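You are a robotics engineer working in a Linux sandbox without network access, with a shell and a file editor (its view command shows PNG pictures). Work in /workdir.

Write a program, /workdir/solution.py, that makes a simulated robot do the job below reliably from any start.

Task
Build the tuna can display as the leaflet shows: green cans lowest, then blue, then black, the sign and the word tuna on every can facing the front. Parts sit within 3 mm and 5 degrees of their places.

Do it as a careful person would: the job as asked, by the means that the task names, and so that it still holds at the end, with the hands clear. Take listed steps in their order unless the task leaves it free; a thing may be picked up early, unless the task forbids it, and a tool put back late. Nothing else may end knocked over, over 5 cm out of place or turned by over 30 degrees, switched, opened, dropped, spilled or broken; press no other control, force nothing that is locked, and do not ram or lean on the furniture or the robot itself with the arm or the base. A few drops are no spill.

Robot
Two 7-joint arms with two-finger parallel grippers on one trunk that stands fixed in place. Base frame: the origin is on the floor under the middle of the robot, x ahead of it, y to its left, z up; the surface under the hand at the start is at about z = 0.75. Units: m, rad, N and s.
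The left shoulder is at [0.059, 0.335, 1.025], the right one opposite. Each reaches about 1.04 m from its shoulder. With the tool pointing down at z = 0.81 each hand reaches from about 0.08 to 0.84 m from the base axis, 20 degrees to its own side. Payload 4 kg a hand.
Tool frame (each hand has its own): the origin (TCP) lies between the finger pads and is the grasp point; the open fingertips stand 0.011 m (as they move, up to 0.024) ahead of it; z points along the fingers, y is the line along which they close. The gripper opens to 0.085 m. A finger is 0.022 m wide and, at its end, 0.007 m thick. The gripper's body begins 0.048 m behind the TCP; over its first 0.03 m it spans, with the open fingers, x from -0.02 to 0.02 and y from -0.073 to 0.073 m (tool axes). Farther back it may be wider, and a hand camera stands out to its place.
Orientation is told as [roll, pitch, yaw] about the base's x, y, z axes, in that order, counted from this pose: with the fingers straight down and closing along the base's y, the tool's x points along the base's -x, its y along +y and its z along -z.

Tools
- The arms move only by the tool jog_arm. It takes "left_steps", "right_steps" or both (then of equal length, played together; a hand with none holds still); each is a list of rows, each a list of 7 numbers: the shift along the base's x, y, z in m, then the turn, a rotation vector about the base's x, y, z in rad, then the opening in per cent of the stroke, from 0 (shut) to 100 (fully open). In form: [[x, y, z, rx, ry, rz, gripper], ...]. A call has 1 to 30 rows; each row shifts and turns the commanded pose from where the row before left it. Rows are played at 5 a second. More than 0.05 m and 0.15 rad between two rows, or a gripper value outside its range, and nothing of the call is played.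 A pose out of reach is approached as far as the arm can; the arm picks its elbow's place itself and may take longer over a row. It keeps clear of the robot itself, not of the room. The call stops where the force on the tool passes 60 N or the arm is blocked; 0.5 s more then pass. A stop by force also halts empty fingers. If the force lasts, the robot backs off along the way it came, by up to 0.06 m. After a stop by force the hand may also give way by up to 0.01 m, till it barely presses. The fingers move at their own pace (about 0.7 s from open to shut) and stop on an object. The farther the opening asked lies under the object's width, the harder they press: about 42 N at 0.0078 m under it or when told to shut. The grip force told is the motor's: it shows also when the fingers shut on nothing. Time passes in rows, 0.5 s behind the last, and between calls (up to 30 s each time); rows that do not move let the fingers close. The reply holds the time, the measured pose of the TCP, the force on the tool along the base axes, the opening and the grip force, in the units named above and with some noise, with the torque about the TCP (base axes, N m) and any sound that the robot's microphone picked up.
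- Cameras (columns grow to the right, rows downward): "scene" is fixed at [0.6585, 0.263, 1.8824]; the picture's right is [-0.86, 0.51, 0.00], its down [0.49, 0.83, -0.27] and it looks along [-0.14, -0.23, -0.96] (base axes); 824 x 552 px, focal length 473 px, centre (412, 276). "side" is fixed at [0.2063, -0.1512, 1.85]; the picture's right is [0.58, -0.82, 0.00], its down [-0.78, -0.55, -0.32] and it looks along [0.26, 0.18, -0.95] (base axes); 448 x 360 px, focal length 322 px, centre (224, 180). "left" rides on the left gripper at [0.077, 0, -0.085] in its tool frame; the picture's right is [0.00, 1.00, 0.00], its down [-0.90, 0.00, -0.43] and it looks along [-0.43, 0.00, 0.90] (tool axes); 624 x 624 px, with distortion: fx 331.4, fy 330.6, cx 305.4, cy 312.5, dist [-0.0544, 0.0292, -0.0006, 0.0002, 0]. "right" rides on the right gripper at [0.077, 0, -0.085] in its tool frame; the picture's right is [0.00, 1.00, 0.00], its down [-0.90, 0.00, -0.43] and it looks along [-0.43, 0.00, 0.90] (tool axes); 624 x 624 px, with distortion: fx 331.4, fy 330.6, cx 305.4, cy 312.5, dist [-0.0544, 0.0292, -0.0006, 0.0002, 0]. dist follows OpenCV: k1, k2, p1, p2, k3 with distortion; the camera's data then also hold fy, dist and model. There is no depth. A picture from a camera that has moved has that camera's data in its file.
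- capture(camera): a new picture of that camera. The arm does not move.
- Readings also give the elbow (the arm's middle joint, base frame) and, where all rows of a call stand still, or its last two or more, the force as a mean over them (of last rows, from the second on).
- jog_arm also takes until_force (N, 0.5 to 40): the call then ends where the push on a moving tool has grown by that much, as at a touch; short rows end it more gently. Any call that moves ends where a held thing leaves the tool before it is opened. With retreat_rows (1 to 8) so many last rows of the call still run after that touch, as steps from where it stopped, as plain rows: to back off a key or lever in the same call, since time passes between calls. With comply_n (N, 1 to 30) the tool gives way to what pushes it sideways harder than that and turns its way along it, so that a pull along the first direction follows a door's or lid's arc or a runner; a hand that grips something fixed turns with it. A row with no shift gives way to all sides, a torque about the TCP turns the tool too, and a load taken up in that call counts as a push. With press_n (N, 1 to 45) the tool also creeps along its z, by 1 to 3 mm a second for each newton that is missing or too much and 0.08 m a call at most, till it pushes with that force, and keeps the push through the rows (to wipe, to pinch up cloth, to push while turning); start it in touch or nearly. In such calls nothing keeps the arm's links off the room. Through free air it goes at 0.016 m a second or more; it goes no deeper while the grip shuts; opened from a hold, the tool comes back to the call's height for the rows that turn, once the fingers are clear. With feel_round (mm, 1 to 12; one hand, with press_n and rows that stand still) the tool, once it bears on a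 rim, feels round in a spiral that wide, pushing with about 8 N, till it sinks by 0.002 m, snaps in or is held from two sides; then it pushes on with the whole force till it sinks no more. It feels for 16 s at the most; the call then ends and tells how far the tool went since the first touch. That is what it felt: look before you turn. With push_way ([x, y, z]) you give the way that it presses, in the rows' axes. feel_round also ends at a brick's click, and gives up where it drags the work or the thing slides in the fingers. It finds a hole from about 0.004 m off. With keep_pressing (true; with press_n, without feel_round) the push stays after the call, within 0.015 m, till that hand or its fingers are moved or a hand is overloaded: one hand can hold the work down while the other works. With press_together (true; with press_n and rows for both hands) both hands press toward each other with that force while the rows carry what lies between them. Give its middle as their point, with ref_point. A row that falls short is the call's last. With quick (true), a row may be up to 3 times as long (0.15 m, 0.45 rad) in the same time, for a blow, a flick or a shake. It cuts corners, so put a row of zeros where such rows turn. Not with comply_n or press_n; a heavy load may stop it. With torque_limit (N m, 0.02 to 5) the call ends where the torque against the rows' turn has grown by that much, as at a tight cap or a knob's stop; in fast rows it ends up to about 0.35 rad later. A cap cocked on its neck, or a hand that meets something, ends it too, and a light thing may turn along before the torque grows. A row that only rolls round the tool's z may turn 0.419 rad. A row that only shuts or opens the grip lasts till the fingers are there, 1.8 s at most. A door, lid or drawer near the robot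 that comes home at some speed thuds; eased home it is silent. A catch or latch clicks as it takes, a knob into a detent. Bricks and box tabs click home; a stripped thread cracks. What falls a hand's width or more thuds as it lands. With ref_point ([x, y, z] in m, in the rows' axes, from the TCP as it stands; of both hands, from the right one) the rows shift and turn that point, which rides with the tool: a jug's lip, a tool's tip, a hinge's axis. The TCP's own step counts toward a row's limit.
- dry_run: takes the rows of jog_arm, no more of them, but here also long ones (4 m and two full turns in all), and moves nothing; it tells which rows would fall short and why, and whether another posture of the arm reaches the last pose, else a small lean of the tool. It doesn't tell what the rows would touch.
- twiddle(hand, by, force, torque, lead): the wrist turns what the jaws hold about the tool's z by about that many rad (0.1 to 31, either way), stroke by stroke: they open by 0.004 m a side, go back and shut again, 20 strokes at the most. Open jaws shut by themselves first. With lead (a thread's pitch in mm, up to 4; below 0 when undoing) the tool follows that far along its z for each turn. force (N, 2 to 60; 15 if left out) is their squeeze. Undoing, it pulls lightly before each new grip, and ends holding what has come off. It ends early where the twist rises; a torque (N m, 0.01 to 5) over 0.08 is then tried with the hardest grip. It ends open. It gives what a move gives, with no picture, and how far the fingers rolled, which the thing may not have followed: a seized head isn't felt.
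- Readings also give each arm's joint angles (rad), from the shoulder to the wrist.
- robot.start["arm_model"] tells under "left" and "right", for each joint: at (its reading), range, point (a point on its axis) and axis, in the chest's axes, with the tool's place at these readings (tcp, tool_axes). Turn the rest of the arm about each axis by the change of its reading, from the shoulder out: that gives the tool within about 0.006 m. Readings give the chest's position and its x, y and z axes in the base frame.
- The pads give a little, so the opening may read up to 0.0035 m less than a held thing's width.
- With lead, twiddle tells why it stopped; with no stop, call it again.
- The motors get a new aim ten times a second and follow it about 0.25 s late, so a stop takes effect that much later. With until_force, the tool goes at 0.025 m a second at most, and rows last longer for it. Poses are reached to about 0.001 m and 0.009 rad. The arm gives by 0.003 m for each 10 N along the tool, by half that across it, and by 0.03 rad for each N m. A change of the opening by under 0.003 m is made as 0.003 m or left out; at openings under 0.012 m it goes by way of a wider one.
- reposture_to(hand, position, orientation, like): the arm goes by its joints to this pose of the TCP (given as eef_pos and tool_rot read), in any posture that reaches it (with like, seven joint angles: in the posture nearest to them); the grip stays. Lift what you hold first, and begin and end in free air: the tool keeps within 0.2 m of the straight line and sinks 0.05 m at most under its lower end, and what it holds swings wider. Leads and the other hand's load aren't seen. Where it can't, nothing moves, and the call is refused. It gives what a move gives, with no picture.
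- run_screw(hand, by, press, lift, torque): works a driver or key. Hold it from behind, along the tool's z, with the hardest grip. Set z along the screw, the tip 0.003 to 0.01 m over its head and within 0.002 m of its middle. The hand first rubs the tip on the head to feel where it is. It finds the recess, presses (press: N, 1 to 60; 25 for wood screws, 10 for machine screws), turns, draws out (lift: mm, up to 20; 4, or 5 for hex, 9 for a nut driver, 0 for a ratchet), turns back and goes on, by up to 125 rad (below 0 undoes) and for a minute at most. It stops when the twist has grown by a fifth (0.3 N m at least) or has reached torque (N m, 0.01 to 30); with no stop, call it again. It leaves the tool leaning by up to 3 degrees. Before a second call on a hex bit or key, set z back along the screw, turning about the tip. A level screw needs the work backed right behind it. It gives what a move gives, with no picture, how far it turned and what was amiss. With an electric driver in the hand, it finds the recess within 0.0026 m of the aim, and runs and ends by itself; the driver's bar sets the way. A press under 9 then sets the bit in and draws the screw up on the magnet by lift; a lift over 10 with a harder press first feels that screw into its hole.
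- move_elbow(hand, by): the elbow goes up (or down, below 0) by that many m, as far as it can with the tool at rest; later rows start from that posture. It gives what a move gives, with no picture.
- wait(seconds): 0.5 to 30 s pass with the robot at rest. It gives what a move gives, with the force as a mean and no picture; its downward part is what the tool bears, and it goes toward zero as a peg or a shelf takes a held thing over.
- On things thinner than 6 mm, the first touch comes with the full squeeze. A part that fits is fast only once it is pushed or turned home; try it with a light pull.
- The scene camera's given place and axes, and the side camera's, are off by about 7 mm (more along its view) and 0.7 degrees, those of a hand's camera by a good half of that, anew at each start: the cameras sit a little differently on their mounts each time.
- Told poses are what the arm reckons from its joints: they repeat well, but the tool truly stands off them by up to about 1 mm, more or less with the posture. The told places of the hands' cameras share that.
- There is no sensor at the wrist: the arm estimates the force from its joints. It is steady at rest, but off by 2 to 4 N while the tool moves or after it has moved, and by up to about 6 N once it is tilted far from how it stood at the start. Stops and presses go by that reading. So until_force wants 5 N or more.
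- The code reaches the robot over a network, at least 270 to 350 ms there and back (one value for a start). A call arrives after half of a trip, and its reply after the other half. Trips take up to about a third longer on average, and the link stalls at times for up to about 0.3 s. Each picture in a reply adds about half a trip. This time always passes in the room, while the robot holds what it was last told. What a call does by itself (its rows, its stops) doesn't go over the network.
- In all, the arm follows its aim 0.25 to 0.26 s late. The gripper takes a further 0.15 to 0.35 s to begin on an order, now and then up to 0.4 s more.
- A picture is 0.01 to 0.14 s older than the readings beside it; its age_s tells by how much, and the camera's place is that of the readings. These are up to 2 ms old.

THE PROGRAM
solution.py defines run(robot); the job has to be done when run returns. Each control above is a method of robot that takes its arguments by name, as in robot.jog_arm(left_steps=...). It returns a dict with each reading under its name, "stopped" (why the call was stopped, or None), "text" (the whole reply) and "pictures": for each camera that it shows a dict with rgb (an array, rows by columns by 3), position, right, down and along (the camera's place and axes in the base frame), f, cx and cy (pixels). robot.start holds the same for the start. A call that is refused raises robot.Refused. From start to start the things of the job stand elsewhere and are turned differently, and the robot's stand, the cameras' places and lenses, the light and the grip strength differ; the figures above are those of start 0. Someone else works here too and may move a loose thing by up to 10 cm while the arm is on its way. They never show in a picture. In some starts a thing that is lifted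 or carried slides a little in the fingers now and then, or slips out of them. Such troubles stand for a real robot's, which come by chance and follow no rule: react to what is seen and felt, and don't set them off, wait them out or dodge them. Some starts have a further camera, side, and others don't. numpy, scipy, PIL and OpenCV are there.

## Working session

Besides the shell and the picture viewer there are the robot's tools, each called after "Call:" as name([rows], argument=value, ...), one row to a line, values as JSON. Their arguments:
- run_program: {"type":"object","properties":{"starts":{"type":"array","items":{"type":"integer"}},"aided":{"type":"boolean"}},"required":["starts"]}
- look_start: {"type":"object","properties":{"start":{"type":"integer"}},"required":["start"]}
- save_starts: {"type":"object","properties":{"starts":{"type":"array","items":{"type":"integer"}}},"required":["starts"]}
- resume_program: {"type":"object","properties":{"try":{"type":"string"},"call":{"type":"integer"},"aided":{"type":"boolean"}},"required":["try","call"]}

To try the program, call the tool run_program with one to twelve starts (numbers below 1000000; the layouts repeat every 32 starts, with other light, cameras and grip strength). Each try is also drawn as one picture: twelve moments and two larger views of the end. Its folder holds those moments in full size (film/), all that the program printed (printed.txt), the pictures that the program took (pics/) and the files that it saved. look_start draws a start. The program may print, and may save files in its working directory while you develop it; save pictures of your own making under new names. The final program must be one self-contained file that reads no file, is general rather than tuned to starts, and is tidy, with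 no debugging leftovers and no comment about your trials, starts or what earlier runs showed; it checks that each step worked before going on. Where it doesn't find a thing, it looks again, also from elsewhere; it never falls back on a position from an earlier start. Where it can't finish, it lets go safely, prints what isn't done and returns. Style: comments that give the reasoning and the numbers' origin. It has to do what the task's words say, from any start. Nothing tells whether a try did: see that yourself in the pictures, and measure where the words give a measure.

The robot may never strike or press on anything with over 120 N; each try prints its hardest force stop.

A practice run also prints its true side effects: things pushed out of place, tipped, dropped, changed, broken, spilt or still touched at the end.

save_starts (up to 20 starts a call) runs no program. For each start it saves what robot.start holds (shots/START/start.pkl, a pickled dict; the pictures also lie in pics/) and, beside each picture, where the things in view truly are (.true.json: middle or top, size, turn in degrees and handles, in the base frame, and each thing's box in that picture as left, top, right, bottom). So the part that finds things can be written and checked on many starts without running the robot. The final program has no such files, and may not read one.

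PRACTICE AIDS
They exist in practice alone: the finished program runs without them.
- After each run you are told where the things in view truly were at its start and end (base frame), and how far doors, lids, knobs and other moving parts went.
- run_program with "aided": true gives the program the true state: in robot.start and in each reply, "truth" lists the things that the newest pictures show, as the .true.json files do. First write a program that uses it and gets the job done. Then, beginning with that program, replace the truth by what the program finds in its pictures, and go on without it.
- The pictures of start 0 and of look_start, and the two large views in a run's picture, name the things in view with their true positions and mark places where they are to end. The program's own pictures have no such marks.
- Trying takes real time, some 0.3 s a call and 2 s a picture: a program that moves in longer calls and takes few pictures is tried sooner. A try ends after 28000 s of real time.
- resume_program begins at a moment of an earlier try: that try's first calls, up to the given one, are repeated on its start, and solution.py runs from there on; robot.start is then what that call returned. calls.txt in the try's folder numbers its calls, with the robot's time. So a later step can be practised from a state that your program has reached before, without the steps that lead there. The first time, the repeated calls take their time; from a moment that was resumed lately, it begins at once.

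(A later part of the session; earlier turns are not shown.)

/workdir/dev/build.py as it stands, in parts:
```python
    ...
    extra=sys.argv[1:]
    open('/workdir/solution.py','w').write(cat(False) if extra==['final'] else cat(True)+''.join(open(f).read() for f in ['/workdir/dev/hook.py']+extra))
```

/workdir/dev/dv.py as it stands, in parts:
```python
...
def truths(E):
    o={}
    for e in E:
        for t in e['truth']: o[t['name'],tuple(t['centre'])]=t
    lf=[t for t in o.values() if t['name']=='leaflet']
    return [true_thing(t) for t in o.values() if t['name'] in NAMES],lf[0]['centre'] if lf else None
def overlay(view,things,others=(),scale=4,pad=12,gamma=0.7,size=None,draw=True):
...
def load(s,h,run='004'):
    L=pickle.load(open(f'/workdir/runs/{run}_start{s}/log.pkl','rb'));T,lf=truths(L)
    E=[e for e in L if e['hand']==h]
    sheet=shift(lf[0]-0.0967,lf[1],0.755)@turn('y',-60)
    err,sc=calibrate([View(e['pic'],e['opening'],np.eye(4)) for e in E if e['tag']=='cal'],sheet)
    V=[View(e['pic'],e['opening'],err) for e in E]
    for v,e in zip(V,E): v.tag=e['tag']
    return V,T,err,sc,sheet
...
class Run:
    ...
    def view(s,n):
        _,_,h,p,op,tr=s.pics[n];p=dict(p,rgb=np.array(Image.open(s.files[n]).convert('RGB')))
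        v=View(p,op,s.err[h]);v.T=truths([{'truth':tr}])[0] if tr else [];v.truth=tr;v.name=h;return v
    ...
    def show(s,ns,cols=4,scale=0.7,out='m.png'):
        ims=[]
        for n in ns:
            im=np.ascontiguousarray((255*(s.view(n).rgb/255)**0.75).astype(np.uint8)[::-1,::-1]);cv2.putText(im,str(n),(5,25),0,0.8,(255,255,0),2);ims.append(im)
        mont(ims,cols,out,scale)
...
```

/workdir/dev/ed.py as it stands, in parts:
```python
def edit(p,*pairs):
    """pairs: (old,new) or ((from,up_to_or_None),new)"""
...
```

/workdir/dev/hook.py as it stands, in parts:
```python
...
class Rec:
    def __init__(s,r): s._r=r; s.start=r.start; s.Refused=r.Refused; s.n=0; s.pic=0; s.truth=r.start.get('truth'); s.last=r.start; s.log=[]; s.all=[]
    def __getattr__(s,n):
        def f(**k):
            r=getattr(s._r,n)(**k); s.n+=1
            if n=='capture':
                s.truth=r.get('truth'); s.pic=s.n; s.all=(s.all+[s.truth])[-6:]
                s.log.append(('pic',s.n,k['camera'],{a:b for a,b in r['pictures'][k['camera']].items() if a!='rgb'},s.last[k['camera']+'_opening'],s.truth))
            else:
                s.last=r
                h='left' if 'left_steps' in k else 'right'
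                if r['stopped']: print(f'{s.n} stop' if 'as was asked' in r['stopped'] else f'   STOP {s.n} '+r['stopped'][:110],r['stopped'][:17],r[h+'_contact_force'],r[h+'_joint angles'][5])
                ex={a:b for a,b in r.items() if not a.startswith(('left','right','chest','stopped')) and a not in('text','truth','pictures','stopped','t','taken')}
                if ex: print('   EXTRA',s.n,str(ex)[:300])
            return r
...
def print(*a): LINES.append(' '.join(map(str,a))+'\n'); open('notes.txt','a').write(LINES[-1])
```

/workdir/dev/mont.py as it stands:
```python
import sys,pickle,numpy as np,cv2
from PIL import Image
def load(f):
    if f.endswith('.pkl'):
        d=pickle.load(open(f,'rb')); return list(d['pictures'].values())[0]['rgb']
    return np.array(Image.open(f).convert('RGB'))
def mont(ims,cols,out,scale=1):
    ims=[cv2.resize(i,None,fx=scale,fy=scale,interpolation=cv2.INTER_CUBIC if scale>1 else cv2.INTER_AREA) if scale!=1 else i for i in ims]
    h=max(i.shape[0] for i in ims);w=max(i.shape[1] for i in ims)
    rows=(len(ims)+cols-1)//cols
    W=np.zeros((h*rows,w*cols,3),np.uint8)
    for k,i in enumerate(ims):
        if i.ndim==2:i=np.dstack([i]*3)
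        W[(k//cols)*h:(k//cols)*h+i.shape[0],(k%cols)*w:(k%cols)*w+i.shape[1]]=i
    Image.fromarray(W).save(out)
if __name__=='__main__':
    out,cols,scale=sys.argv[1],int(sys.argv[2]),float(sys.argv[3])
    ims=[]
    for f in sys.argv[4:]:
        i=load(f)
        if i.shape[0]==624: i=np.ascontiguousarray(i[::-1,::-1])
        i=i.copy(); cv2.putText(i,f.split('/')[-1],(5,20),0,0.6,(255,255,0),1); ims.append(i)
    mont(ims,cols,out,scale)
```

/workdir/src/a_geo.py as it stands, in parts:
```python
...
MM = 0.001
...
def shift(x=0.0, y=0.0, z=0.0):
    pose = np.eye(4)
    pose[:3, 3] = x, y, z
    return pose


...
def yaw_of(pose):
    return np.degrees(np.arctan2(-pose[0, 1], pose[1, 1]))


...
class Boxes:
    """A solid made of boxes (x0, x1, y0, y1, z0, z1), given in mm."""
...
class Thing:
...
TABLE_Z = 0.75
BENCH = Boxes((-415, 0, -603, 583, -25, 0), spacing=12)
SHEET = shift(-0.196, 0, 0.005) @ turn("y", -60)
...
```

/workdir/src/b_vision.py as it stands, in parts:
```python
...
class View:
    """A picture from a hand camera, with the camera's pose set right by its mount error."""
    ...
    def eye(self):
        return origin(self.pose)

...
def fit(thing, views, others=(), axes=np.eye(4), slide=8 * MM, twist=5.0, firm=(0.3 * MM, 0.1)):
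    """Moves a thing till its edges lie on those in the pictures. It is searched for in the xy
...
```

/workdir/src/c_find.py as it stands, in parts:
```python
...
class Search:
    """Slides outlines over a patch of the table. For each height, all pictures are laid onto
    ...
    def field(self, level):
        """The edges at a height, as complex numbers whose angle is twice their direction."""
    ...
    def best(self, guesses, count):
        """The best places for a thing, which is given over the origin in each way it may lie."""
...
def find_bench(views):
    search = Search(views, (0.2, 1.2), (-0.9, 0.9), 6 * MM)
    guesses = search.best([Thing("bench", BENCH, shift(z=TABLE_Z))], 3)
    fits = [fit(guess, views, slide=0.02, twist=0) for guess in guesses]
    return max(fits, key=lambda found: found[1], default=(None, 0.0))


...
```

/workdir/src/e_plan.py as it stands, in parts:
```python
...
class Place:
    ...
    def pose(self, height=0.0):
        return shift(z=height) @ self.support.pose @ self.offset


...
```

```bash
cd /workdir && cat dev/dv.py dev/fake.py dev/ed.py; for s in 9 37 36; do echo == $s; tail -n 14 runs/013_start$s/notes.txt | cut -c1-420; done
```

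```text
import sys; sys.path.insert(0,'/workdir/src')
import pickle,time
from c_find import *
from mont import mont
np.set_printoptions(precision=2,suppress=True,linewidth=200)
NAMES={'display base':'base','display post':'post','small sweet corn can':'green can','small spring water can':'blue can','small hot pepper can':'black can','long shelf':'long shelf','short shelf':'short shelf','display sign':'sign'}
def true_thing(t):
    k=NAMES[t['name']];P=shift(*t['centre'][:2],t['foot_top_z'][0])@turn('z',t['yaw']+90)
    if k=='base':P=P@shift(0.034)
    if 'shelf' in k:P=P@shift(0.035)
    if k=='post':P=shift(*t['centre'])@turn('z',t['yaw']+90)@turn('y',t['tilt'])
    return part(k,P)
def truths(E):
    o={}
    for e in E:
        for t in e['truth']: o[t['name'],tuple(t['centre'])]=t
    lf=[t for t in o.values() if t['name']=='leaflet']
    return [true_thing(t) for t in o.values() if t['name'] in NAMES],lf[0]['centre'] if lf else None
def overlay(view,things,others=(),scale=4,pad=12,gamma=0.7,size=None,draw=True):
    U=[]
    for t in things:
        p,_=t.shape.edges(apply(inv(t.pose),view.eye));p=apply(t.pose,p);p=p[view.sees(p,[o for o in others if o is not t])];U.append(view.project(p))
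    U=np.concatenate(U)
    if not len(U): return np.zeros((10,10,3),np.uint8)
    lo=np.maximum(U.min(0)-pad,0).astype(int);hi=np.minimum(U.max(0)+pad,624).astype(int)
    if size: scale=size/max(hi-lo)
    im=(255*(view.rgb[lo[1]:hi[1],lo[0]:hi[0]]/255)**gamma).astype(np.uint8)
    im=cv2.resize(im,None,fx=scale,fy=scale,interpolation=cv2.INTER_CUBIC)
    if draw:
        for u in U: cv2.circle(im,tuple(np.rint(((u-lo+0.5)*scale-0.5)*16).astype(int)),16,(255,0,0),-1,cv2.LINE_AA,4)
    return np.ascontiguousarray(im[::-1,::-1])
def load(s,h,run='004'):
    L=pickle.load(open(f'/workdir/runs/{run}_start{s}/log.pkl','rb'));T,lf=truths(L)
    E=[e for e in L if e['hand']==h]
    sheet=shift(lf[0]-0.0967,lf[1],0.755)@turn('y',-60)
    err,sc=calibrate([View(e['pic'],e['opening'],np.eye(4)) for e in E if e['tag']=='cal'],sheet)
    V=[View(e['pic'],e['opening'],err) for e in E]
    for v,e in zip(V,E): v.tag=e['tag']
    return V,T,err,sc,sheet
SETS=[(s,h) for s in(1,4,10,13) for h in('left','right') if (s,h)!=(10,'right')]
import os
def quick(s,h):
    L=pickle.load(open(f'/workdir/runs/004_start{s}/log.pkl','rb'));T,lf=truths(L)
    err,sc=pickle.load(open('/workdir/dev/cal.pkl','rb'))[s,h]
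    V=[]
    for e in L:
        if e['hand']==h: v=View(e['pic'],e['opening'],err);v.tag=e['tag'];v.T=truths([e])[0];V.append(v)
    return V,T,lf
from PIL import Image
import glob
class Run:
    def __init__(s,name):
        s.dir=glob.glob(f'/workdir/runs/{name}*')[0] if not os.path.isdir(f'/workdir/runs/{name}') else f'/workdir/runs/{name}';s.log=pickle.load(open(s.dir+'/log.pkl','rb'))
        s.pics={e[1]:e for e in s.log if e[0]=='pic'};s.states=[e for e in s.log if e[0]=='state']
        s.files=dict(zip(s.pics,sorted((f for f in glob.glob(s.dir+'/pics/*.png') if '/000_' not in f),key=lambda f:int(f.split('/')[-1].split('_')[0]))))
        s.err={h:s.states[-1][6][i][0] for i,h in enumerate(('left','right'))}
    def view(s,n):
        _,_,h,p,op,tr=s.pics[n];p=dict(p,rgb=np.array(Image.open(s.files[n]).convert('RGB')))
        v=View(p,op,s.err[h]);v.T=truths([{'truth':tr}])[0] if tr else [];v.truth=tr;v.name=h;return v
    def state(s,n,k=0):
        e=[e for e in s.states if e[1]>=n][k]
        class O:pass
        o=O();o.tag=e[2];o.bench=e[3];o.built=[part(*t) for t in e[4]];o.loose=[part(*t) for t in e[5]];o.tool={h:e[6][i][1] for i,h in enumerate(('left','right'))};o.joints={h:e[6][i][2] for i,h in enumerate(('left','right'))};o.found=[part(*t) for t in e[7] if t[0] in SHAPES];o.leaflet=Thing('leaflet',LEAFLET,o.bench@SHEET);return o
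    def show(s,ns,cols=4,scale=0.7,out='m.png'):
        ims=[]
        for n in ns:
            im=np.ascontiguousarray((255*(s.view(n).rgb/255)**0.75).astype(np.uint8)[::-1,::-1]);cv2.putText(im,str(n),(5,25),0,0.8,(255,255,0),2);ims.append(im)
        mont(ims,cols,out,scale)
def picks(prefix,kinds=CANS):
    """(name, call, views, fitted thing, others, true centre) for each pick"""
    for d in sorted(glob.glob(f'/workdir/runs/{prefix}*')):
        R=Run(d.split('/')[-1])
        for e in R.states:
            if e[2]=='pick' and e[7][0][0] in kinds:
                V=[R.view(n) for n in [n for n in R.pics if n<=e[1]][-3:]];t=part(*e[7][0]);st=R.state(e[1])
                oth=[o for o in st.loose+st.built if distance(o.pose,t.pose)>0.01]
                c=min((np.array(u['centre']) for u in V[-1].truth),key=lambda c:np.linalg.norm(c-t.middle))
                yield d.split('start')[-1]+V[0].name[0],e[1],V,t,oth,c
import sys; sys.path.insert(0,'/workdir/src')
from dv import *
from e_plan import *
import json,glob
class R: pass
def layout(s):
    r=R();r.start=pickle.load(open(f'/workdir/shots/{s}/start.pkl','rb'))
    T,lf=truths([{'truth':json.load(open(f))['things']} for f in glob.glob(f'/workdir/shots/{s}/pics/*.true.json')])
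    base=[t for t in T if t.kind=='base'][0]
    if lf: B=Thing('bench',BENCH,shift(lf[0]+.0995,lf[1],.75))
    else: B,_=find_bench([View(r.start['pictures'][h],0.085,np.eye(4)) for h in('left','right')])
    arms=[Arm(r,'left'),Arm(r,'right')]
    S=Scene(arms,B);S.built=[base];S.loose=[t for t in T if t is not base]
    return S
def park(a):
    a.tool=tool_pose(0.36,a.side*0.33,1.08,a.side*20,0)
    q=np.array(a.POSTURE);a.joints=a.follow(q,line(a.chain(q)[0],a.tool))[-1]
def describe(p):
    z=-p[:3,2];return f'yaw{yaw_of(p):.0f} lean{np.degrees(np.arccos(z[2])):.0f}@{np.degrees(np.arctan2(z[1],z[0])):.0f}'
def sim(s,verbose=False,prep=None):
    S=layout(s)
    if prep: prep(S)
    base=S.built[0];out=[]
    for a in S.arms: park(a)
    def install(kind,goal):
        t0=time.time();legs=0
        if not any(t.kind==kind for t in S.loose):
            out.append(kind+' absent');t=part(kind,goal.pose());S.built.append(t);return t
        for k in range(5):
            p=S.choose(kind,goal)
            if p is None: break
            a,t,g=p.arm,p.thing,p.grip
            pick,put=t.pose@g.before,p.place.pose()@g.held;near,lifted=pick@shift(z=-APPROACH),shift(z=LIFT)@pick;over=shift(z=p.place.depth+HOVER)@put
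            p1,j=next(S.free_routes(a,a.joints,a.tool,near,g.opening));j1=S.follow(a,j,line(near,pick));j=S.follow(a,j1,line(pick,lifted))
            p2,j=next(S.free_routes(a,j,lifted,over,g.width,t,t.at(inv(g.held))));j2=S.follow(a,j,line(over,put))
            Q=a.follow(a.joints,p1+line(near,pick)+line(pick,lifted)+p2+line(over,put))
            if verbose: print(kind,a.name,describe(pick),'->',describe(put),len(p1),len(p2),f'zmax {max(x[2,3] for x in p2):.2f} gaps {S.room_to_pick(a,t,g)*1e3:.0f} {S.room_to_place(a,t,p.place,g)*1e3:.0f} q6min {abs(Q[:,5]).min():.2f}',j1[2:],j2[2:])
            t.pose=p.place.pose();legs+=1
            a.tool=put@shift(z=-APPROACH);a.joints=S.follow(a,j2,line(put,a.tool))
            park(a)
            if p.place is goal: break
        else: p=None
        if p is None: t=[t for t in S.loose if t.kind==kind][0];t.pose=goal.pose()
        out.append(f"{kind[:3]}:{legs if p else 'FAIL'}({time.time()-t0:.0f})")
        S.loose.remove(t);S.built.append(t);return t
    post=install('post',Place(base,shift(z=(PLATE+82)*MM),0.032))
    sup,floor,z=base,PLATE,PLATE
    for kind,n,sh in (('green can',4,'long shelf'),('blue can',3,'short shelf'),('black can',2,None)):
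        for y in sorted((np.arange(n)-(n-1)/2)*PITCH,key=abs): install(kind,Place(sup,shift(ROW_X*MM,y*MM,floor*MM),RIM*MM))
        z+=38
        if sh: sup=install(sh,Place(base,shift(z=z*MM),(178-z)*MM));floor=7;z+=7
    install('sign',Place(base,shift(z=0.158),0.02))
    print(s,*out,flush=True)
if __name__=='__main__':
    for s in sys.argv[1:]: sim(int(s),len(sys.argv)<=3)
def edit(p,*pairs):
    """pairs: (old,new) or ((from,up_to_or_None),new)"""
    p='/workdir/'+p;s=open(p).read()
    for a,b in pairs:
        if isinstance(a,tuple):
            i=s.index(a[0]);j=s.index(a[1],i) if a[1] else len(s);s=s[:i]+b+s[j:]
        else:
            assert s.count(a)==1,(a,s.count(a));s=s.replace(a,b)
    open(p,'w').write(s)
== 9
47/47 t85 no route right True [360.0 -330.0 1080.0][31.3 177.3 0.0]
47/47 t85 no route right False [360.0 -330.0 1080.0][16.0 179.3 0.0]
48/47 t104 no route right True [360.0 -330.0 1080.0][31.3 177.3 0.0]
48/47 t104 no route right False [360.0 -330.0 1080.0][16.0 179.3 0.0]
49/47 t107 no route right True [360.0 -330.0 1080.0][31.3 177.3 0.0]
49/47 t107 no route right False [360.0 -330.0 1080.0][15.9 179.3 0.0]
Not done: The right arm has no free way back. Still to be placed: post, green can, green can, green can, green can, long shelf, blue can, blue can, blue can, short shelf, black can, black can, sign
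50/47 t111 no route right True [360.0 -330.0 1080.0][31.3 177.3 0.0]
50/47 t111 no route right False [360.0 -330.0 1080.0][15.9 179.3 0.0]
51/47 t117 no route right True [360.0 -330.0 1080.0][31.3 177.3 0.0]
51/47 t117 no route right False [360.0 -330.0 1080.0][16.0 179.3 0.0]
52/47 t120 no route right True [360.0 -330.0 1080.0][31.3 177.3 0.0]
52/47 t120 no route right False [360.0 -330.0 1080.0][15.9 179.3 0.0]
The hands aren't clear: The right arm has no free way back.
== 37
131/131 t244 held 0.98 post err[0.2 0.2 -6.9] -0.4d [-0.1 0.4 -4.9][0.0 -0.0 -0.0]
   SLID post [-0.1  0.4 -4.9] 0.1
131/131 t244 support 0.87 base err[-0.0 -0.0 -1.6] -0.8d [0.0 0.1 -1.3][-0.0 -0.1 -0.0]
131/131 t244 miss [0.4 0.3 -5.4][-0.3 -0.0 0.4]
134/134 t248 held 0.97 post err[0.1 -0.3 -1.2] -0.0d [0.3 -0.1 5.2][0.0 0.3 0.0]
   SLID post [ 0.3 -0.1  5.2] 0.3
134/134 t248 support 0.88 base err[-0.1 -0.2 -1.4] -0.7d [-0.1 -0.1 -1.1][-0.0 -0.2 0.1]
134/134 t248 miss [0.4 -0.0 5.1][-0.1 -0.1 -0.3]
137/137 t253 held 0.96 post err[0.6 -0.4 -1.1] -0.4d [-0.1 -0.1 -0.3][-0.0 -0.1 0.0]
137/137 t253 support 0.86 base err[0.0 -0.0 -1.6] -0.8d [0.2 0.1 -1.3][-0.1 -0.2 -0.1]
137/137 t253 miss [-0.2 -0.2 0.4][0.3 0.4 0.4]
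140/137 t260 down False [1.2 0.3 2.6] [0.1 -0.1 0.7]
142/142 t261 held 0.97 post err[-0.0 -0.5 -1.5] 0.1d [-0.1 -0.4 -0.1][-0.1 -0.3 0.0]
142/142 t261 seat [0.2 -0.4 -0.0][0.0 -0.4 -0.1]
== 36
   EXTRA 59 {'every row is in reach': ''}
   EXTRA 63 {'every row is in reach': ''}
   EXTRA 67 {'every row is in reach': ''}
   EXTRA 71 {'every row is in reach': ''}
74/74 t123 survey green can err[-0.7 -0.1 -0.2] -0.0d green can err[-1.4 0.3 -0.2] -0.0d long shelf err[-1.3 -0.2 0.0] -0.1d green can err[-0.5 0.1 -0.2] -1.0d green can err[-1.0 0.4 -0.2] -0.0d
   EXTRA 75 {'every row is in reach': ''}
   EXTRA 77 {'every row is in reach': ''}
   EXTRA 81 {'every row is in reach': ''}
   EXTRA 85 {'every row is in reach': ''}
   EXTRA 89 {'every row is in reach': ''}
92/92 t163 survey post err[-0.6 0.8 -0.5] 0.5d blue can err[-0.5 0.5 -0.2] -0.0d short shelf err[-1.3 0.9 -0.0] -0.2d blue can err[-0.9 0.3 -0.2] -1.0d black can err[-0.5 0.3 -0.2] -1.0d sign err[-1.5 0.9 -0.3] -0.0d blue can err[-0.8 -0.1 -0.1] -0.0d black can err[-0.7 0.2 -0.1] -1.0d
92/92 t163 bench 0.82 bench@[707.6 -47.9 737.6] 0.0d
   EXTRA 93 {'every row is in reach': ''}
Not done: There is no post that a hand can bring. Still to be placed: post, green can, green can, green can, green can, long shelf, blue can, blue can, blue can, short shelf, black can, black can, sign
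```

```bash
cd /workdir/dev && python3 - <<'E'
from ed import edit
edit('dev/hook.py',("""            else:
                s.last=r
""","""            elif n=='dry_run':
                if 'every row is in reach' not in r: print(f'{s.n} dry',str({a:b for a,b in r.items() if 'short' in a})[:260])
            else:
                s.last=r
"""),("not a.startswith(('left','right','chest','stopped'))","not a.startswith(('left','right','chest','stopped','hardest','stops so'))"))
E
cd ..; grep -v EXTRA runs/013_start9/notes.txt | head -20 | cut -c1-250; cat runs/013_start9/calls.txt | tail -n 30 | cut -c1-200; echo; grep -v EXTRA runs/013_start37/notes.txt | cut -c1-250 | sed -n 5,16p;  tail -n 8 runs/013_start37/calls.txt | cut -c1-200; cat runs/013_start37/printed.txt | tail -n 30 | cut -c1-200
```

```text
6/6 t9 bench 0.39 bench@[705.9 206.5 737.5] 0.0d
32/32 t55 calibrated 6 0.08
39/39 t70 no route right False [613.4 236.7 900.0][20.2 153.8 -4.6]
39/39 t70 no route right False [623.4 176.8 920.1][76.8 147.6 -10.2]
39/39 t70 no route right False [623.4 156.7 900.1][137.8 115.7 -0.1]
47/47 t85 calibrated 3 0.05
47/47 t85 base base err[-1.3 -0.8 -0.4] -0.4d
47/47 t85 no route right True [360.0 -330.0 1080.0][31.3 177.3 0.0]
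47/47 t85 no route right False [360.0 -330.0 1080.0][16.0 179.3 0.0]
48/47 t104 no route right True [360.0 -330.0 1080.0][31.3 177.3 0.0]
48/47 t104 no route right False [360.0 -330.0 1080.0][16.0 179.3 0.0]
49/47 t107 no route right True [360.0 -330.0 1080.0][31.3 177.3 0.0]
49/47 t107 no route right False [360.0 -330.0 1080.0][15.9 179.3 0.0]
Not done: The right arm has no free way back. Still to be placed: post, green can, green can, green can, green can, long shelf, blue can, blue can, blue can, short shelf, black can, black can, sign
50/47 t111 no route right True [360.0 -330.0 1080.0][31.3 177.3 0.0]
50/47 t111 no route right False [360.0 -330.0 1080.0][15.9 179.3 0.0]
51/47 t117 no route right True [360.0 -330.0 1080.0][31.3 177.3 0.0]
51/47 t117 no route right False [360.0 -330.0 1080.0][16.0 179.3 0.0]
52/47 t120 no route right True [360.0 -330.0 1080.0][31.3 177.3 0.0]
52/47 t120 no route right False [360.0 -330.0 1080.0][15.9 179.3 0.0]
24 43.8 s capture
25 44.3 s dry_run
26 46.9 s jog_arm
27 48.3 s wait
28 48.6 s capture
29 49.1 s dry_run
30 54.0 s jog_arm
31 55.3 s wait
32 55.6 s capture
33 57.7 s dry_run
34 60.8 s jog_arm
35 63.7 s reposture_to
36 64.1 s dry_run
37 68.6 s jog_arm
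38 69.9 s wait
39 70.2 s capture
40 71.5 s dry_run
41 76.7 s jog_arm
42 78.1 s wait
43 78.4 s capture
44 78.9 s dry_run
45 84.0 s jog_arm
46 85.3 s wait
47 85.6 s capture
48 103.6 s jog_arm
49 107.3 s jog_arm
50 110.9 s jog_arm
51 116.9 s jog_arm
52 120.3 s jog_arm
53 122.8 s jog_arm

74/74 t118 survey green can err[-0.6 -0.3 0.3] -1.0d green can err[-0.9 0.0 0.1] 0.0d long shelf err[-0.5 -0.2 0.5] 0.4d green can err[-0.5 0.1 0.2] 0.0d green can err[-0.7 -0.4 0.1] -1.0d
92/92 t155 survey post err[-1.5 -0.7 -0.3] -0.6d blue can err[-0.6 0.1 -0.2] -0.0d short shelf err[-1.7 -1.1 0.3] -0.5d blue can err[-0.3 -1.1 -0.2] 0.0d black can err[-0.8 -0.6 -0.2] 0.0d blue can err[-1.8 0.3 -0.1] 0.0d black can err[-0.6 -1.5 -0.1
92/92 t155 bench 0.69 bench@[658.0 0.7 737.6] -0.0d
110/110 t191 survey post err[-1.5 -0.7 -0.3] -0.6d blue can err[-0.6 0.1 -0.2] -0.0d short shelf err[-1.7 -1.1 0.3] -0.5d blue can err[-0.3 -1.1 -0.2] 0.0d black can err[-0.8 -0.6 -0.2] 0.0d blue can err[-1.8 0.3 -0.1] 0.0d black can err[-0.6 -1.5 -0
112/110 t203 PLAN post right base -0.00 56.00
122/122 t226 pick 0.93 post err[-0.6 0.1 -1.0] -0.6d
123/122 t228 gripped 29.90 [1.1 1.0 1.7]
128/128 t239 held 0.97 post err[0.0 -0.4 -1.7] 0.1d tilt1 [1.3 0.3 -3.1][0.1 0.4 -0.0]
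   SLID post [ 1.3  0.3 -3.1] 0.4
128/128 t239 support 0.88 base err[-0.1 -0.1 -1.4] -0.8d [0.6 4.7 -1.1][-0.0 -0.1 -0.3]
128/128 t239 miss [1.9 -3.4 20.6][0.3 0.7 -0.1]
131/131 t244 held 0.98 post err[0.2 0.2 -6.9] -0.4d [-0.1 0.4 -4.9][0.0 -0.0 -0.0]
140 260.1 s jog_arm
141 261.4 s wait
142 261.7 s capture
143 263.3 s jog_arm
144 265.5 s jog_arm
145 266.6 s dry_run
146 267.1 s dry_run
147 267.6 s dry_run
  File "solution.py", line 1807, in run
    try: _run(REC)
         ~~~~^^^^^
  File "solution.py", line 1751, in run
    job.build()
    ~~~~~~~~~^^
  File "solution.py", line 1725, in build
    post = self.step("post", Place(base, shift(z=(PLATE + POST_LENGTH / 2) * MM), (SOCKET_TOP - PLATE) * MM))
  File "solution.py", line 1700, in step
    self.park(arm)
    ~~~~~~~~~^^^^^
  File "solution.py", line 1368, in park
    if (distance(arm.tool, arm.home) < 0.02 or self.travel(arm, arm.home, unwind=True)
                                               ~~~~~~~~~~~^^^^^^^^^^^^^^^^^^^^^^^^^^^^
  File "solution.py", line 1356, in travel
    note("no route", arm.name, unwind, pose)  # DEV
    ~~~~^^^^^^^^^^^^^^^^^^^^^^^^^^^^^^^^^^^^
  File "solution.py", line 1797, in note
    print(f"{REC.n}/{REC.pic} t{REC.last['t']:.0f}",*out)
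                                ~~~~~~~~^^^^^
KeyError: 't'
Traceback (most recent call last):
  File "solution.py", line 1811, in run
    open('notes.txt','w').write(''.join(LINES)); _print(''.join(l for l in LINES if not l[0].isdigit())[-600:],'calls',REC.n,'t',REC.last['t'],'cpu %.0f'%time.process_time(),'MB',resource.getrusage(0)
                                                                                                                                 ~~~~~~~~^^^^^
KeyError: 't'
```

```bash
cd /workdir/dev && cat > t7.py <<'E'
from fake import *
for s in sorted(int(x) for x in os.listdir('/workdir/shots')):
    r=pickle.load(open(f'/workdir/shots/{s}/start.pkl','rb'))
    T,lf=truths([{'truth':json.load(open(f))['things']} for f in glob.glob(f'/workdir/shots/{s}/pics/*.true.json')])
    B,q=find_bench([View(r['pictures'][h],0.085,np.eye(4)) for h in('left','right')])
    b=[t for t in T if t.kind=='base']
    print(s,lf and np.array([lf[0]+.0995,lf[1]])*1000,B.pose[:2,3]*1000,round(q,2),b[0].pose[:2,3]*1000,round(yaw_of(b[0].pose)))
E
python3 t7.py; python3 - <<'E'
from dv import *
R=Run('013_start9');print(list(R.pics));R.show([4,6,10,39,43,47],3,0.7)
E
```

```text
0 [865.5  10. ] [865.61  -5.65] 0.34 [591.81  14.45] -6
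1 [915.5  60. ] [918.42  61.18] 0.55 [636.  56.] 0
2 [865.5  60. ] [867.07  56.58] 0.58 [581.75  72.14] 7
3 None [914.67 -89.9 ] 0.43 [621. -99.] 0
4 [915.5 -40. ] [918.89 -39.84] 0.62 [633.98 -49.81] 2
5 [868.5  24. ] [868.96   5.87] 0.66 [583.58  22.32] 9
6 [869.5 -53. ] [863.98  89.65] 0.46 [577.75 -43.86] 7
7 None [914.5  -31.29] 0.49 [648.87 -23.04] 5
8 [871.5 -56. ] [863.79 -40.25] 0.54 [595.99 -36.77] 14
9 [915.5 110. ] [917.99 -12.37] 0.44 [672.99 111.59] 1
10 [865.5 -90. ] [871.67 -97.41] 0.61 [612.99 -99.41] 1
11 None [866.19   6.71] 0.54 [582.81  -2.55] -6
12 None [966.68   4.15] 0.69 [668.  19.] 0
13 [915.5  10. ] [922.04  12.6 ] 0.49 [666.87   2.04] -5
14 [868.5  -1. ] [864.82   7.87] 0.43 [583.95   3.22] -3
15 [915.5  10. ] [920.63  53.91] 0.45 [671.99  20.59] 1
[4, 6, 11, 15, 20, 24, 28, 32, 39, 43, 47]Traceback (most recent call last):
  File "<stdin>", line 2, in <module>
  File "/workdir/dev/dv.py", line 67, in show
    im=np.ascontiguousarray((255*(s.view(n).rgb/255)**0.75).astype(np.uint8)[::-1,::-1]);cv2.putText(im,str(n),(5,25),0,0.8,(255,255,0),2);ims.append(im)
                                  ~~~~~~^^^
  File "/workdir/dev/dv.py", line 58, in view
    _,_,h,p,op,tr=s.pics[n];p=dict(p,rgb=np.array(Image.open(s.files[n]).convert('RGB')))
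                  ~~~~~~^^^
KeyError: 10
```

```bash
cd /workdir/dev && python3 - <<'E'
from dv import *
R=Run('013_start9')
ims=[np.array(Image.open(f).convert('RGB')) for f in sorted(glob.glob(R.dir+'/pics/000_*.png'))]
print(sorted(glob.glob(R.dir+'/pics/000_*.png')))
ims=[cv2.resize(i,(624,624)) if i.shape[0]!=624 else i[::-1,::-1] for i in ims]+[R.view(n).rgb.astype(np.uint8)[::-1,::-1] for n in (4,6)]
mont([np.ascontiguousarray(i) for i in ims],3,'m.png',0.7)
E
```

```text
['/workdir/runs/013_start9/pics/000_left.png', '/workdir/runs/013_start9/pics/000_right.png', '/workdir/runs/013_start9/pics/000_scene.png', '/workdir/runs/013_start9/pics/000_side.png']
```

View /workdir/dev/m.png

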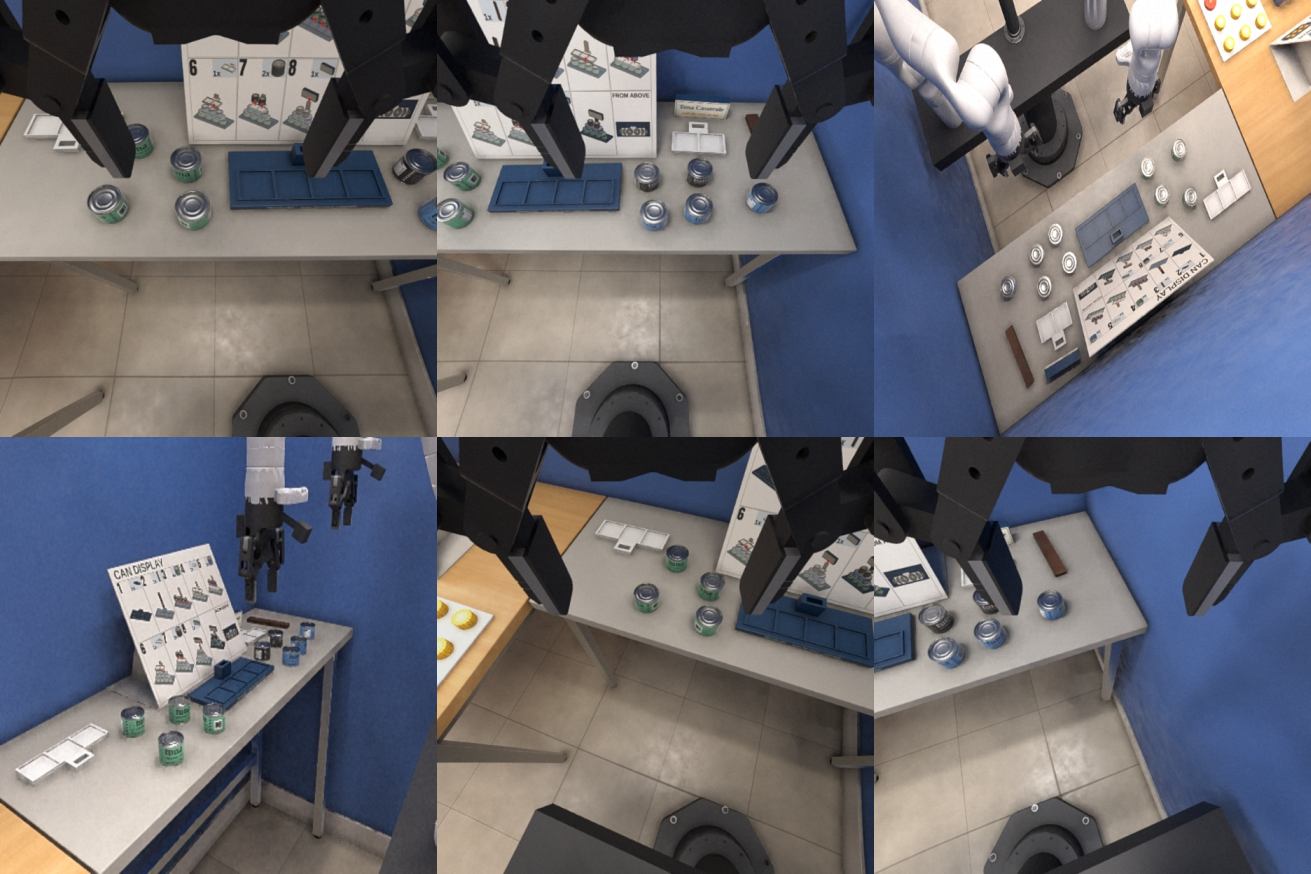

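```bash
cd /workdir/dev && cat > tbench.py <<'E'
from dv import *
import json
def start_views(R):
    V=[]
    for h in('left','right'):
        j=json.load(open(f'{R.dir}/pics/000_{h}.json'));j['rgb']=np.array(Image.open(f'{R.dir}/pics/000_{h}.png').convert('RGB'))
        V.append(View(j,0.085,np.eye(4)))
    for n in list(R.pics)[:2]:
        v=R.view(n);v.pose=v.told;V.append(v)
    return V
if __name__=='__main__':
  for d in sorted(glob.glob('/workdir/runs/01[2-9]*')):
    R=Run(d.split('/')[-1]);V=start_views(R)
    lf=[t['centre'] for e in R.pics.values() for t in e[5] or [] if t['name']=='leaflet']
    t0=time.time();B,q=find_bench(V)
    last=R.states[-1][3]
    print(d[-11:],np.array([lf[0][0]+.0995,lf[0][1]])*1000 if lf else None,B.pose[:2,3]*1000,round(q,2),last[:2,3]*1000,f'{time.time()-t0:.1f}s')
E
cat ../runs/013_start9/pics/000_left.json | head -c 600; python3 tbench.py
```

```text
{"position": [0.4, 0.258, 1.0948], "right": [0.0014, 1.0, -0.0008], "down": [0.9029, -0.0009, 0.4297], "along": [0.4297, -0.0012, -0.9029], "f": 331.4, "cx": 305.4, "cy": 312.5, "fy": 330.6, "dist": [-0.0544, 0.0292, -0.0006, 0.0002, 0], "model": "radial", "age_s": 0.027}/012_start1 [915.5  60. ] [918.13  53.39] 0.6 [916.    59.79] 0.4s
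/012_start2 [865.5  60. ] [867.25  55.67] 0.67 [865.12  59.52] 0.4s
/012_start3 [915.5 -90. ] [914.99 -89.34] 0.45 [917.38 -89.23] 0.4s
/012_start4 [915.5 -40. ] [918.85 -46.47] 0.43 [916.41 -40.43] 0.4s
/012_start5 [868.5  24. ] [868.47   9.74] 0.53 [867.02  11.38] 0.4s
/012_start6 [869.5 -53. ] [863.42 -42.19] 0.68 [865.71 -40.13] 0.4s
/012_start7 [915.5 -40. ] [914.51 -30.32] 0.46 [916.27 -40.24] 0.4s
/012_start8 [871.5 -56. ] [865.08 -39.29] 0.66 [865.65 -37.44] 0.4s
013_start10 [865.5 -90. ] [871.07 -95.42] 0.59 [867.74 -90.4 ] 0.5s
013_start11 [865.5  10. ] [866.34   6.67] 0.57 [865.7  10. ] 0.4s
013_start12 [969.5  36. ] [967.07   5.69] 0.63 [966.7    9.19] 0.4s
013_start13 [915.5  10. ] [921.96  12.1 ] 0.55 [915.55  10.44] 0.4s
013_start14 [868.5  -1. ] [861.52   0.75] 0.6 [865.55  10.84] 0.4s
013_start15 [915.5  10. ] [922.2   16.08] 0.61 [916.61  10.28] 0.4s
013_start36 [915.5 -40. ] [913.21 -40.13] 0.78 [915.13 -37.88] 0.4s
013_start37 [868.5  23. ] [861.19  17.29] 0.48 [865.44  10.75] 0.5s
013_start39 [915.5 -40. ] [913.97 -38.64] 0.67 [916.37 -41.26] 0.4s
/013_start9 [915.5 110. ] [913.43 216.51] 0.39 [913.43 216.51] 0.4s
```

```bash
cd /workdir/dev && python3 - <<'E'
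from dv import *
for n in ('013_start11','013_start12','013_start14','013_start37','012_start6','012_start8'):
    R=Run(n)
    lf=[t for e in R.pics.values() for t in e[5] or [] if t['name']=='leaflet']
    print(n,{k:v for k,v in lf[0].items() if k!='box'})
R=Run('013_start12');print(list(R.pics)[:16]);R.show(list(R.pics)[:8],4,0.55)
E
```

```text
013_start11 {'name': 'leaflet', 'centre': [0.766, 0.01, 0.883], 'size': [0.42, 0.193, 0.265], 'yaw': -90.0, 'tilt': 0, 'foot_top_z': [0.75, 1.015]}
013_start12 {'name': 'leaflet', 'centre': [0.87, 0.036, 0.883], 'size': [0.42, 0.193, 0.265], 'yaw': -89.0, 'tilt': 0, 'foot_top_z': [0.75, 1.015]}
013_start14 {'name': 'leaflet', 'centre': [0.769, -0.001, 0.883], 'size': [0.42, 0.193, 0.265], 'yaw': -90.0, 'tilt': 0, 'foot_top_z': [0.75, 1.015]}
013_start37 {'name': 'leaflet', 'centre': [0.769, 0.023, 0.883], 'size': [0.42, 0.193, 0.265], 'yaw': -90.0, 'tilt': 0, 'foot_top_z': [0.75, 1.015]}
012_start6 {'name': 'leaflet', 'centre': [0.77, -0.053, 0.883], 'size': [0.42, 0.193, 0.265], 'yaw': -90.0, 'tilt': 0, 'foot_top_z': [0.75, 1.015]}
012_start8 {'name': 'leaflet', 'centre': [0.772, -0.056, 0.883], 'size': [0.42, 0.193, 0.265], 'yaw': -90.0, 'tilt': 0, 'foot_top_z': [0.75, 1.015]}
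[4, 6, 10, 14, 18, 22, 26, 30, 36, 40, 44, 48, 52, 56, 62, 66]
```

View /workdir/dev/m.png

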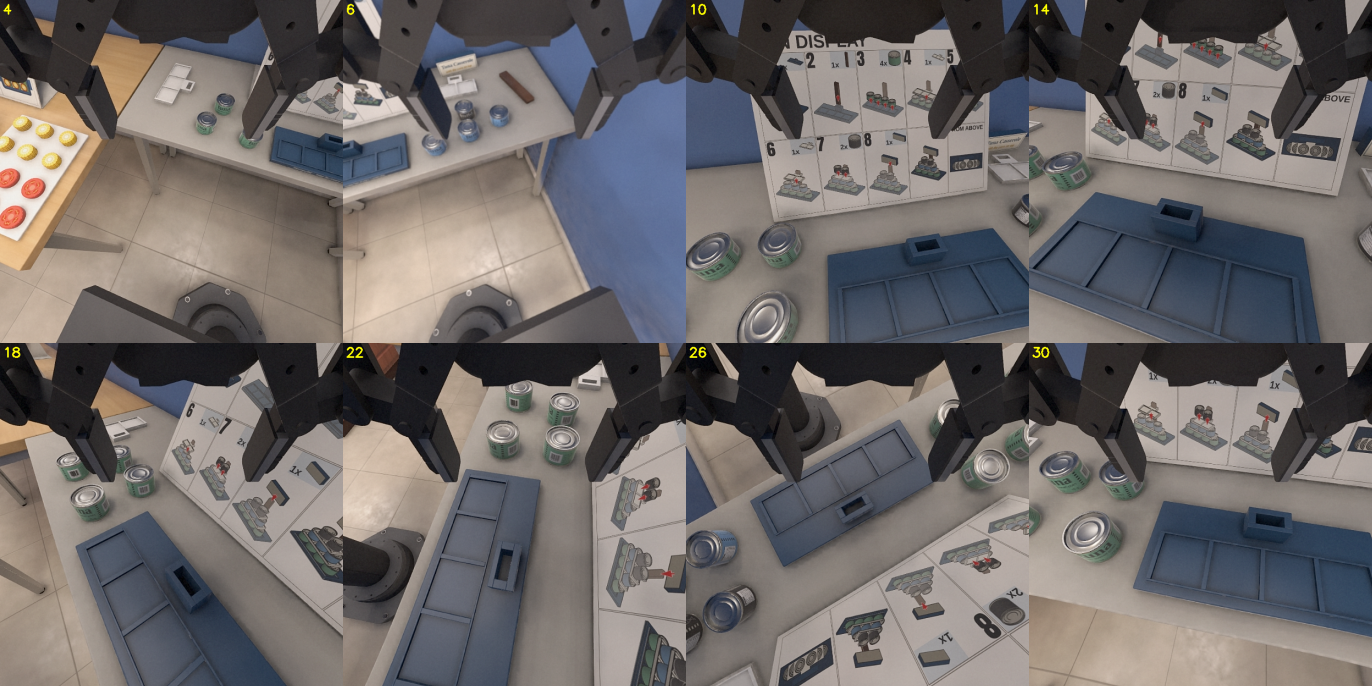

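```bash
cd /workdir/dev && cat > tbench2.py <<'E'
from tbench import *
CARD=Boxes((0,300,-210,210,-3,0),spacing=6)
for d in sorted(glob.glob('/workdir/runs/01[2-9]*')):
    R=Run(d.split('/')[-1]);V=start_views(R)
    lf=[t['centre'] for e in R.pics.values() for t in e[5] or [] if t['name']=='leaflet'][0]
    B,q=find_bench(V);t0=time.time()
    F=[fit(Thing('leaflet',CARD,shift(B.pose[0,3],y,.75)@SHEET),V,slide=0.025,twist=0) for y in np.arange(-.32,.33,.04)]
    f,q=max(F,key=lambda f:f[1]);q2=max(g[1] for g in F if abs(g[0].pose[1,3]-lf[1])>0.025)
    C=[R.view(n) for n in list(R.pics)[2:14]]
    g,q3=fit(f,C,slide=0.02,twist=3)
    print(d[-11:],(f.pose[:2,3]-lf[:2]+[.0965,0])*1000,round(q,2),round(q2,2),(g.pose[:3,3]-[*lf[:2],.755]+[.0965,0,0])*1000,round(yaw_of(g.pose),1),round(q3,2),f'{time.time()-t0:.1f}s')
mont([overlay(v,[g],size=500) for v in C[:3]+C[6:9]],3,'m.png',0.9)
E
python3 tbench2.py
```

```text
/012_start1 [  3.58 -90.46] 0.76 0.76 [ -0.   -92.11  -0.1 ] 0.0 0.79 1.8s
/012_start2 [ -3.9  -89.99] 0.68 0.68 [ -1.41 -91.49   0.06] -0.1 0.77 1.8s
/012_start3 [ 0.7  -0.09] 0.78 0.67 [ 0.87 -0.03  0.46] -0.0 0.91 1.7s
/012_start4 [-1.38 85.85] 0.51 0.51 [ 0.55 86.45  0.23] -0.2 0.71 1.7s
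/012_start5 [-0.02  0.54] 0.8 0.61 [0.63 0.02 0.12] 0.0 0.95 1.8s
/012_start6 [-2.54 -1.69] 0.84 0.73 [-0.81  0.13 -0.32] -0.2 0.92 1.8s
/012_start7 [-3.59  3.66] 0.66 0.49 [ 0.58 -0.22 -0.06] -0.0 0.94 1.6s
/012_start8 [-0.06  3.67] 0.8 0.77 [ 0.2   1.44 -0.02] -0.2 0.95 1.9s
013_start10 [2.14 0.13] 0.89 0.77 [ 1.06  0.08 -0.03] -0.1 0.8 1.7s
013_start11 [   0.84 -177.65] 0.61 0.61 [  -0.85 -171.19   -0.18] -0.1 0.76 1.7s
013_start12 [-1.67  2.52] 0.62 0.5 [ 0.57 -2.29  0.65] 0.9 0.95 1.5s
013_start13 [-5.83 -5.74] 0.59 0.54 [-0.49 -0.25 -0.2 ] -0.0 0.91 1.6s
013_start14 [-10.84  -3.45] 0.74 0.61 [ 0.04  1.15 -0.27] -0.0 0.95 1.8s
013_start15 [9.2  2.31] 0.85 0.63 [ 0.56 -0.55  0.03] 0.1 0.89 1.7s
013_start36 [-5.18  2.29] 0.72 0.67 [-0.85  0.59 -0.44] 0.1 0.96 1.6s
013_start37 [3.36 2.41] 0.74 0.63 [-0.28  0.38 -0.14] -0.2 0.83 1.8s
013_start39 [-0.23  0.2 ] 0.85 0.78 [ 0.08 -1.01  0.08] -0.2 0.89 1.6s
/013_start9 [   3.78 -168.45] 0.6 0.6 [  -0.61 -171.97    0.01] 0.3 0.73 1.5s
```

```bash
cd /workdir/dev && cat > tbench2.py <<'E'
from tbench import *
ENDS=Boxes((-415,0,-603,-602,-1,0),(-415,0,582,583,-1,0),spacing=12)
for d in sorted(glob.glob('/workdir/runs/01[2-9]*')):
    R=Run(d.split('/')[-1]);V=start_views(R)
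    lf=[t['centre'] for e in R.pics.values() for t in e[5] or [] if t['name']=='leaflet'][0]
    y0=round((lf[1]-.01)/.05*0.99)*.05+.01
    if '12' in d[-2:]: y0=.01
    out=[]
    for step in (6,10,15):
        S=Search(V,(0.2,1.2),(-0.9,0.9),step*MM)
        G=S.best([Thing("bench", BENCH, shift(z=TABLE_Z))], 12)
        ok=[abs(g.pose[1,3]-y0)<0.025 and abs(g.pose[0,3]-lf[0]-.1)<.025 for g in G]
        out+=[f'|{step}: {max([s for s,o in zip(S.last,ok) if o],default=0):.2f} {max([s for s,o in zip(S.last,ok) if not o],default=0):.2f}']
        x=G[0].pose[0,3];F=S.field(round(TABLE_Z/S.step));xs=S.grid[:,0,0];ys=S.grid[0,:,1]
        p=F[(xs>x-.40)&(xs<x-.015)].real.mean(axis=0)
        Y=np.arange(-.28,.28,.004);sc=np.interp(Y-.603,ys,p)+np.interp(Y+.583,ys,p)
        out+=[f'ends {sc[abs(Y-y0)<.025].max():.2f} {sc[abs(Y-y0)>.05].max():.2f} {1000*(Y[sc.argmax()]-y0):4.0f}']
    print(d[-11:],*out)
E
python3 tbench2.py
```

```text
/012_start1 |6: 0.55 0.47 ends 0.96 0.33   -4 |10: 0.51 0.47 ends 0.82 0.38    4 |15: 0.49 0.39 ends 0.59 0.31    0
/012_start2 |6: 0.58 0.50 ends 0.74 0.35    8 |10: 0.49 0.46 ends 0.57 0.38    4 |15: 0.46 0.34 ends 0.38 0.38   48
/012_start3 |6: 0.55 0.44 ends 1.05 0.33    2 |10: 0.53 0.44 ends 0.83 0.43   -2 |15: 0.48 0.40 ends 0.63 0.42   18
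/012_start4 |6: 0.52 0.47 ends 0.75 0.24   -8 |10: 0.50 0.46 ends 0.62 0.24  -12 |15: 0.49 0.40 ends 0.59 0.25  -16
/012_start5 |6: 0.56 0.47 ends 0.71 0.27   -2 |10: 0.50 0.45 ends 0.53 0.33    6 |15: 0.42 0.40 ends 0.33 0.37  126
/012_start6 |6: 0.59 0.50 ends 0.84 0.39   -4 |10: 0.51 0.46 ends 0.65 0.34   -4 |15: 0.49 0.42 ends 0.58 0.35   -4
/012_start7 |6: 0.56 0.49 ends 0.85 0.29    4 |10: 0.00 0.52 ends 0.55 0.37   16 |15: 0.48 0.46 ends 0.50 0.35   -4
/012_start8 |6: 0.56 0.47 ends 0.83 0.29   -4 |10: 0.44 0.42 ends 0.60 0.33   -4 |15: 0.44 0.39 ends 0.56 0.29   -4
013_start10 |6: 0.57 0.50 ends 0.95 0.24    2 |10: 0.53 0.47 ends 0.71 0.27  -14 |15: 0.43 0.36 ends 0.60 0.17  -14
013_start11 |6: 0.59 0.49 ends 1.22 0.33   -2 |10: 0.57 0.49 ends 1.06 0.38    6 |15: 0.50 0.45 ends 0.65 0.47   -6
013_start12 |6: 0.54 0.47 ends 0.69 0.23    6 |10: 0.47 0.43 ends 0.58 0.28  -14 |15: 0.45 0.43 ends 0.31 0.25    6
013_start13 |6: 0.42 0.37 ends 0.66 0.23   -6 |10: 0.43 0.37 ends 0.51 0.26    6 |15: 0.42 0.34 ends 0.32 0.18    6
013_start14 |6: 0.58 0.50 ends 0.69 0.29   -2 |10: 0.49 0.46 ends 0.44 0.31    2 |15: 0.48 0.46 ends 0.34 0.30  -22
013_start15 |6: 0.52 0.46 ends 0.79 0.32    2 |10: 0.46 0.43 ends 0.67 0.35    6 |15: 0.45 0.43 ends 0.44 0.28    6
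013_start36 |6: 0.49 0.42 ends 0.81 0.26    0 |10: 0.46 0.43 ends 0.59 0.29  -12 |15: 0.45 0.42 ends 0.56 0.27  -16
013_start37 |6: 0.53 0.44 ends 0.69 0.29   -2 |10: 0.49 0.43 ends 0.54 0.36    6 |15: 0.43 0.40 ends 0.35 0.41  130
013_start39 |6: 0.46 0.42 ends 0.75 0.32    0 |10: 0.45 0.42 ends 0.60 0.30   -4 |15: 0.43 0.42 ends 0.51 0.29   -4
/013_start9 |6: 0.48 0.42 ends 0.68 0.32   -2 |10: 0.48 0.42 ends 0.63 0.36   -2 |15: 0.48 0.41 ends 0.60 0.32   -2
```

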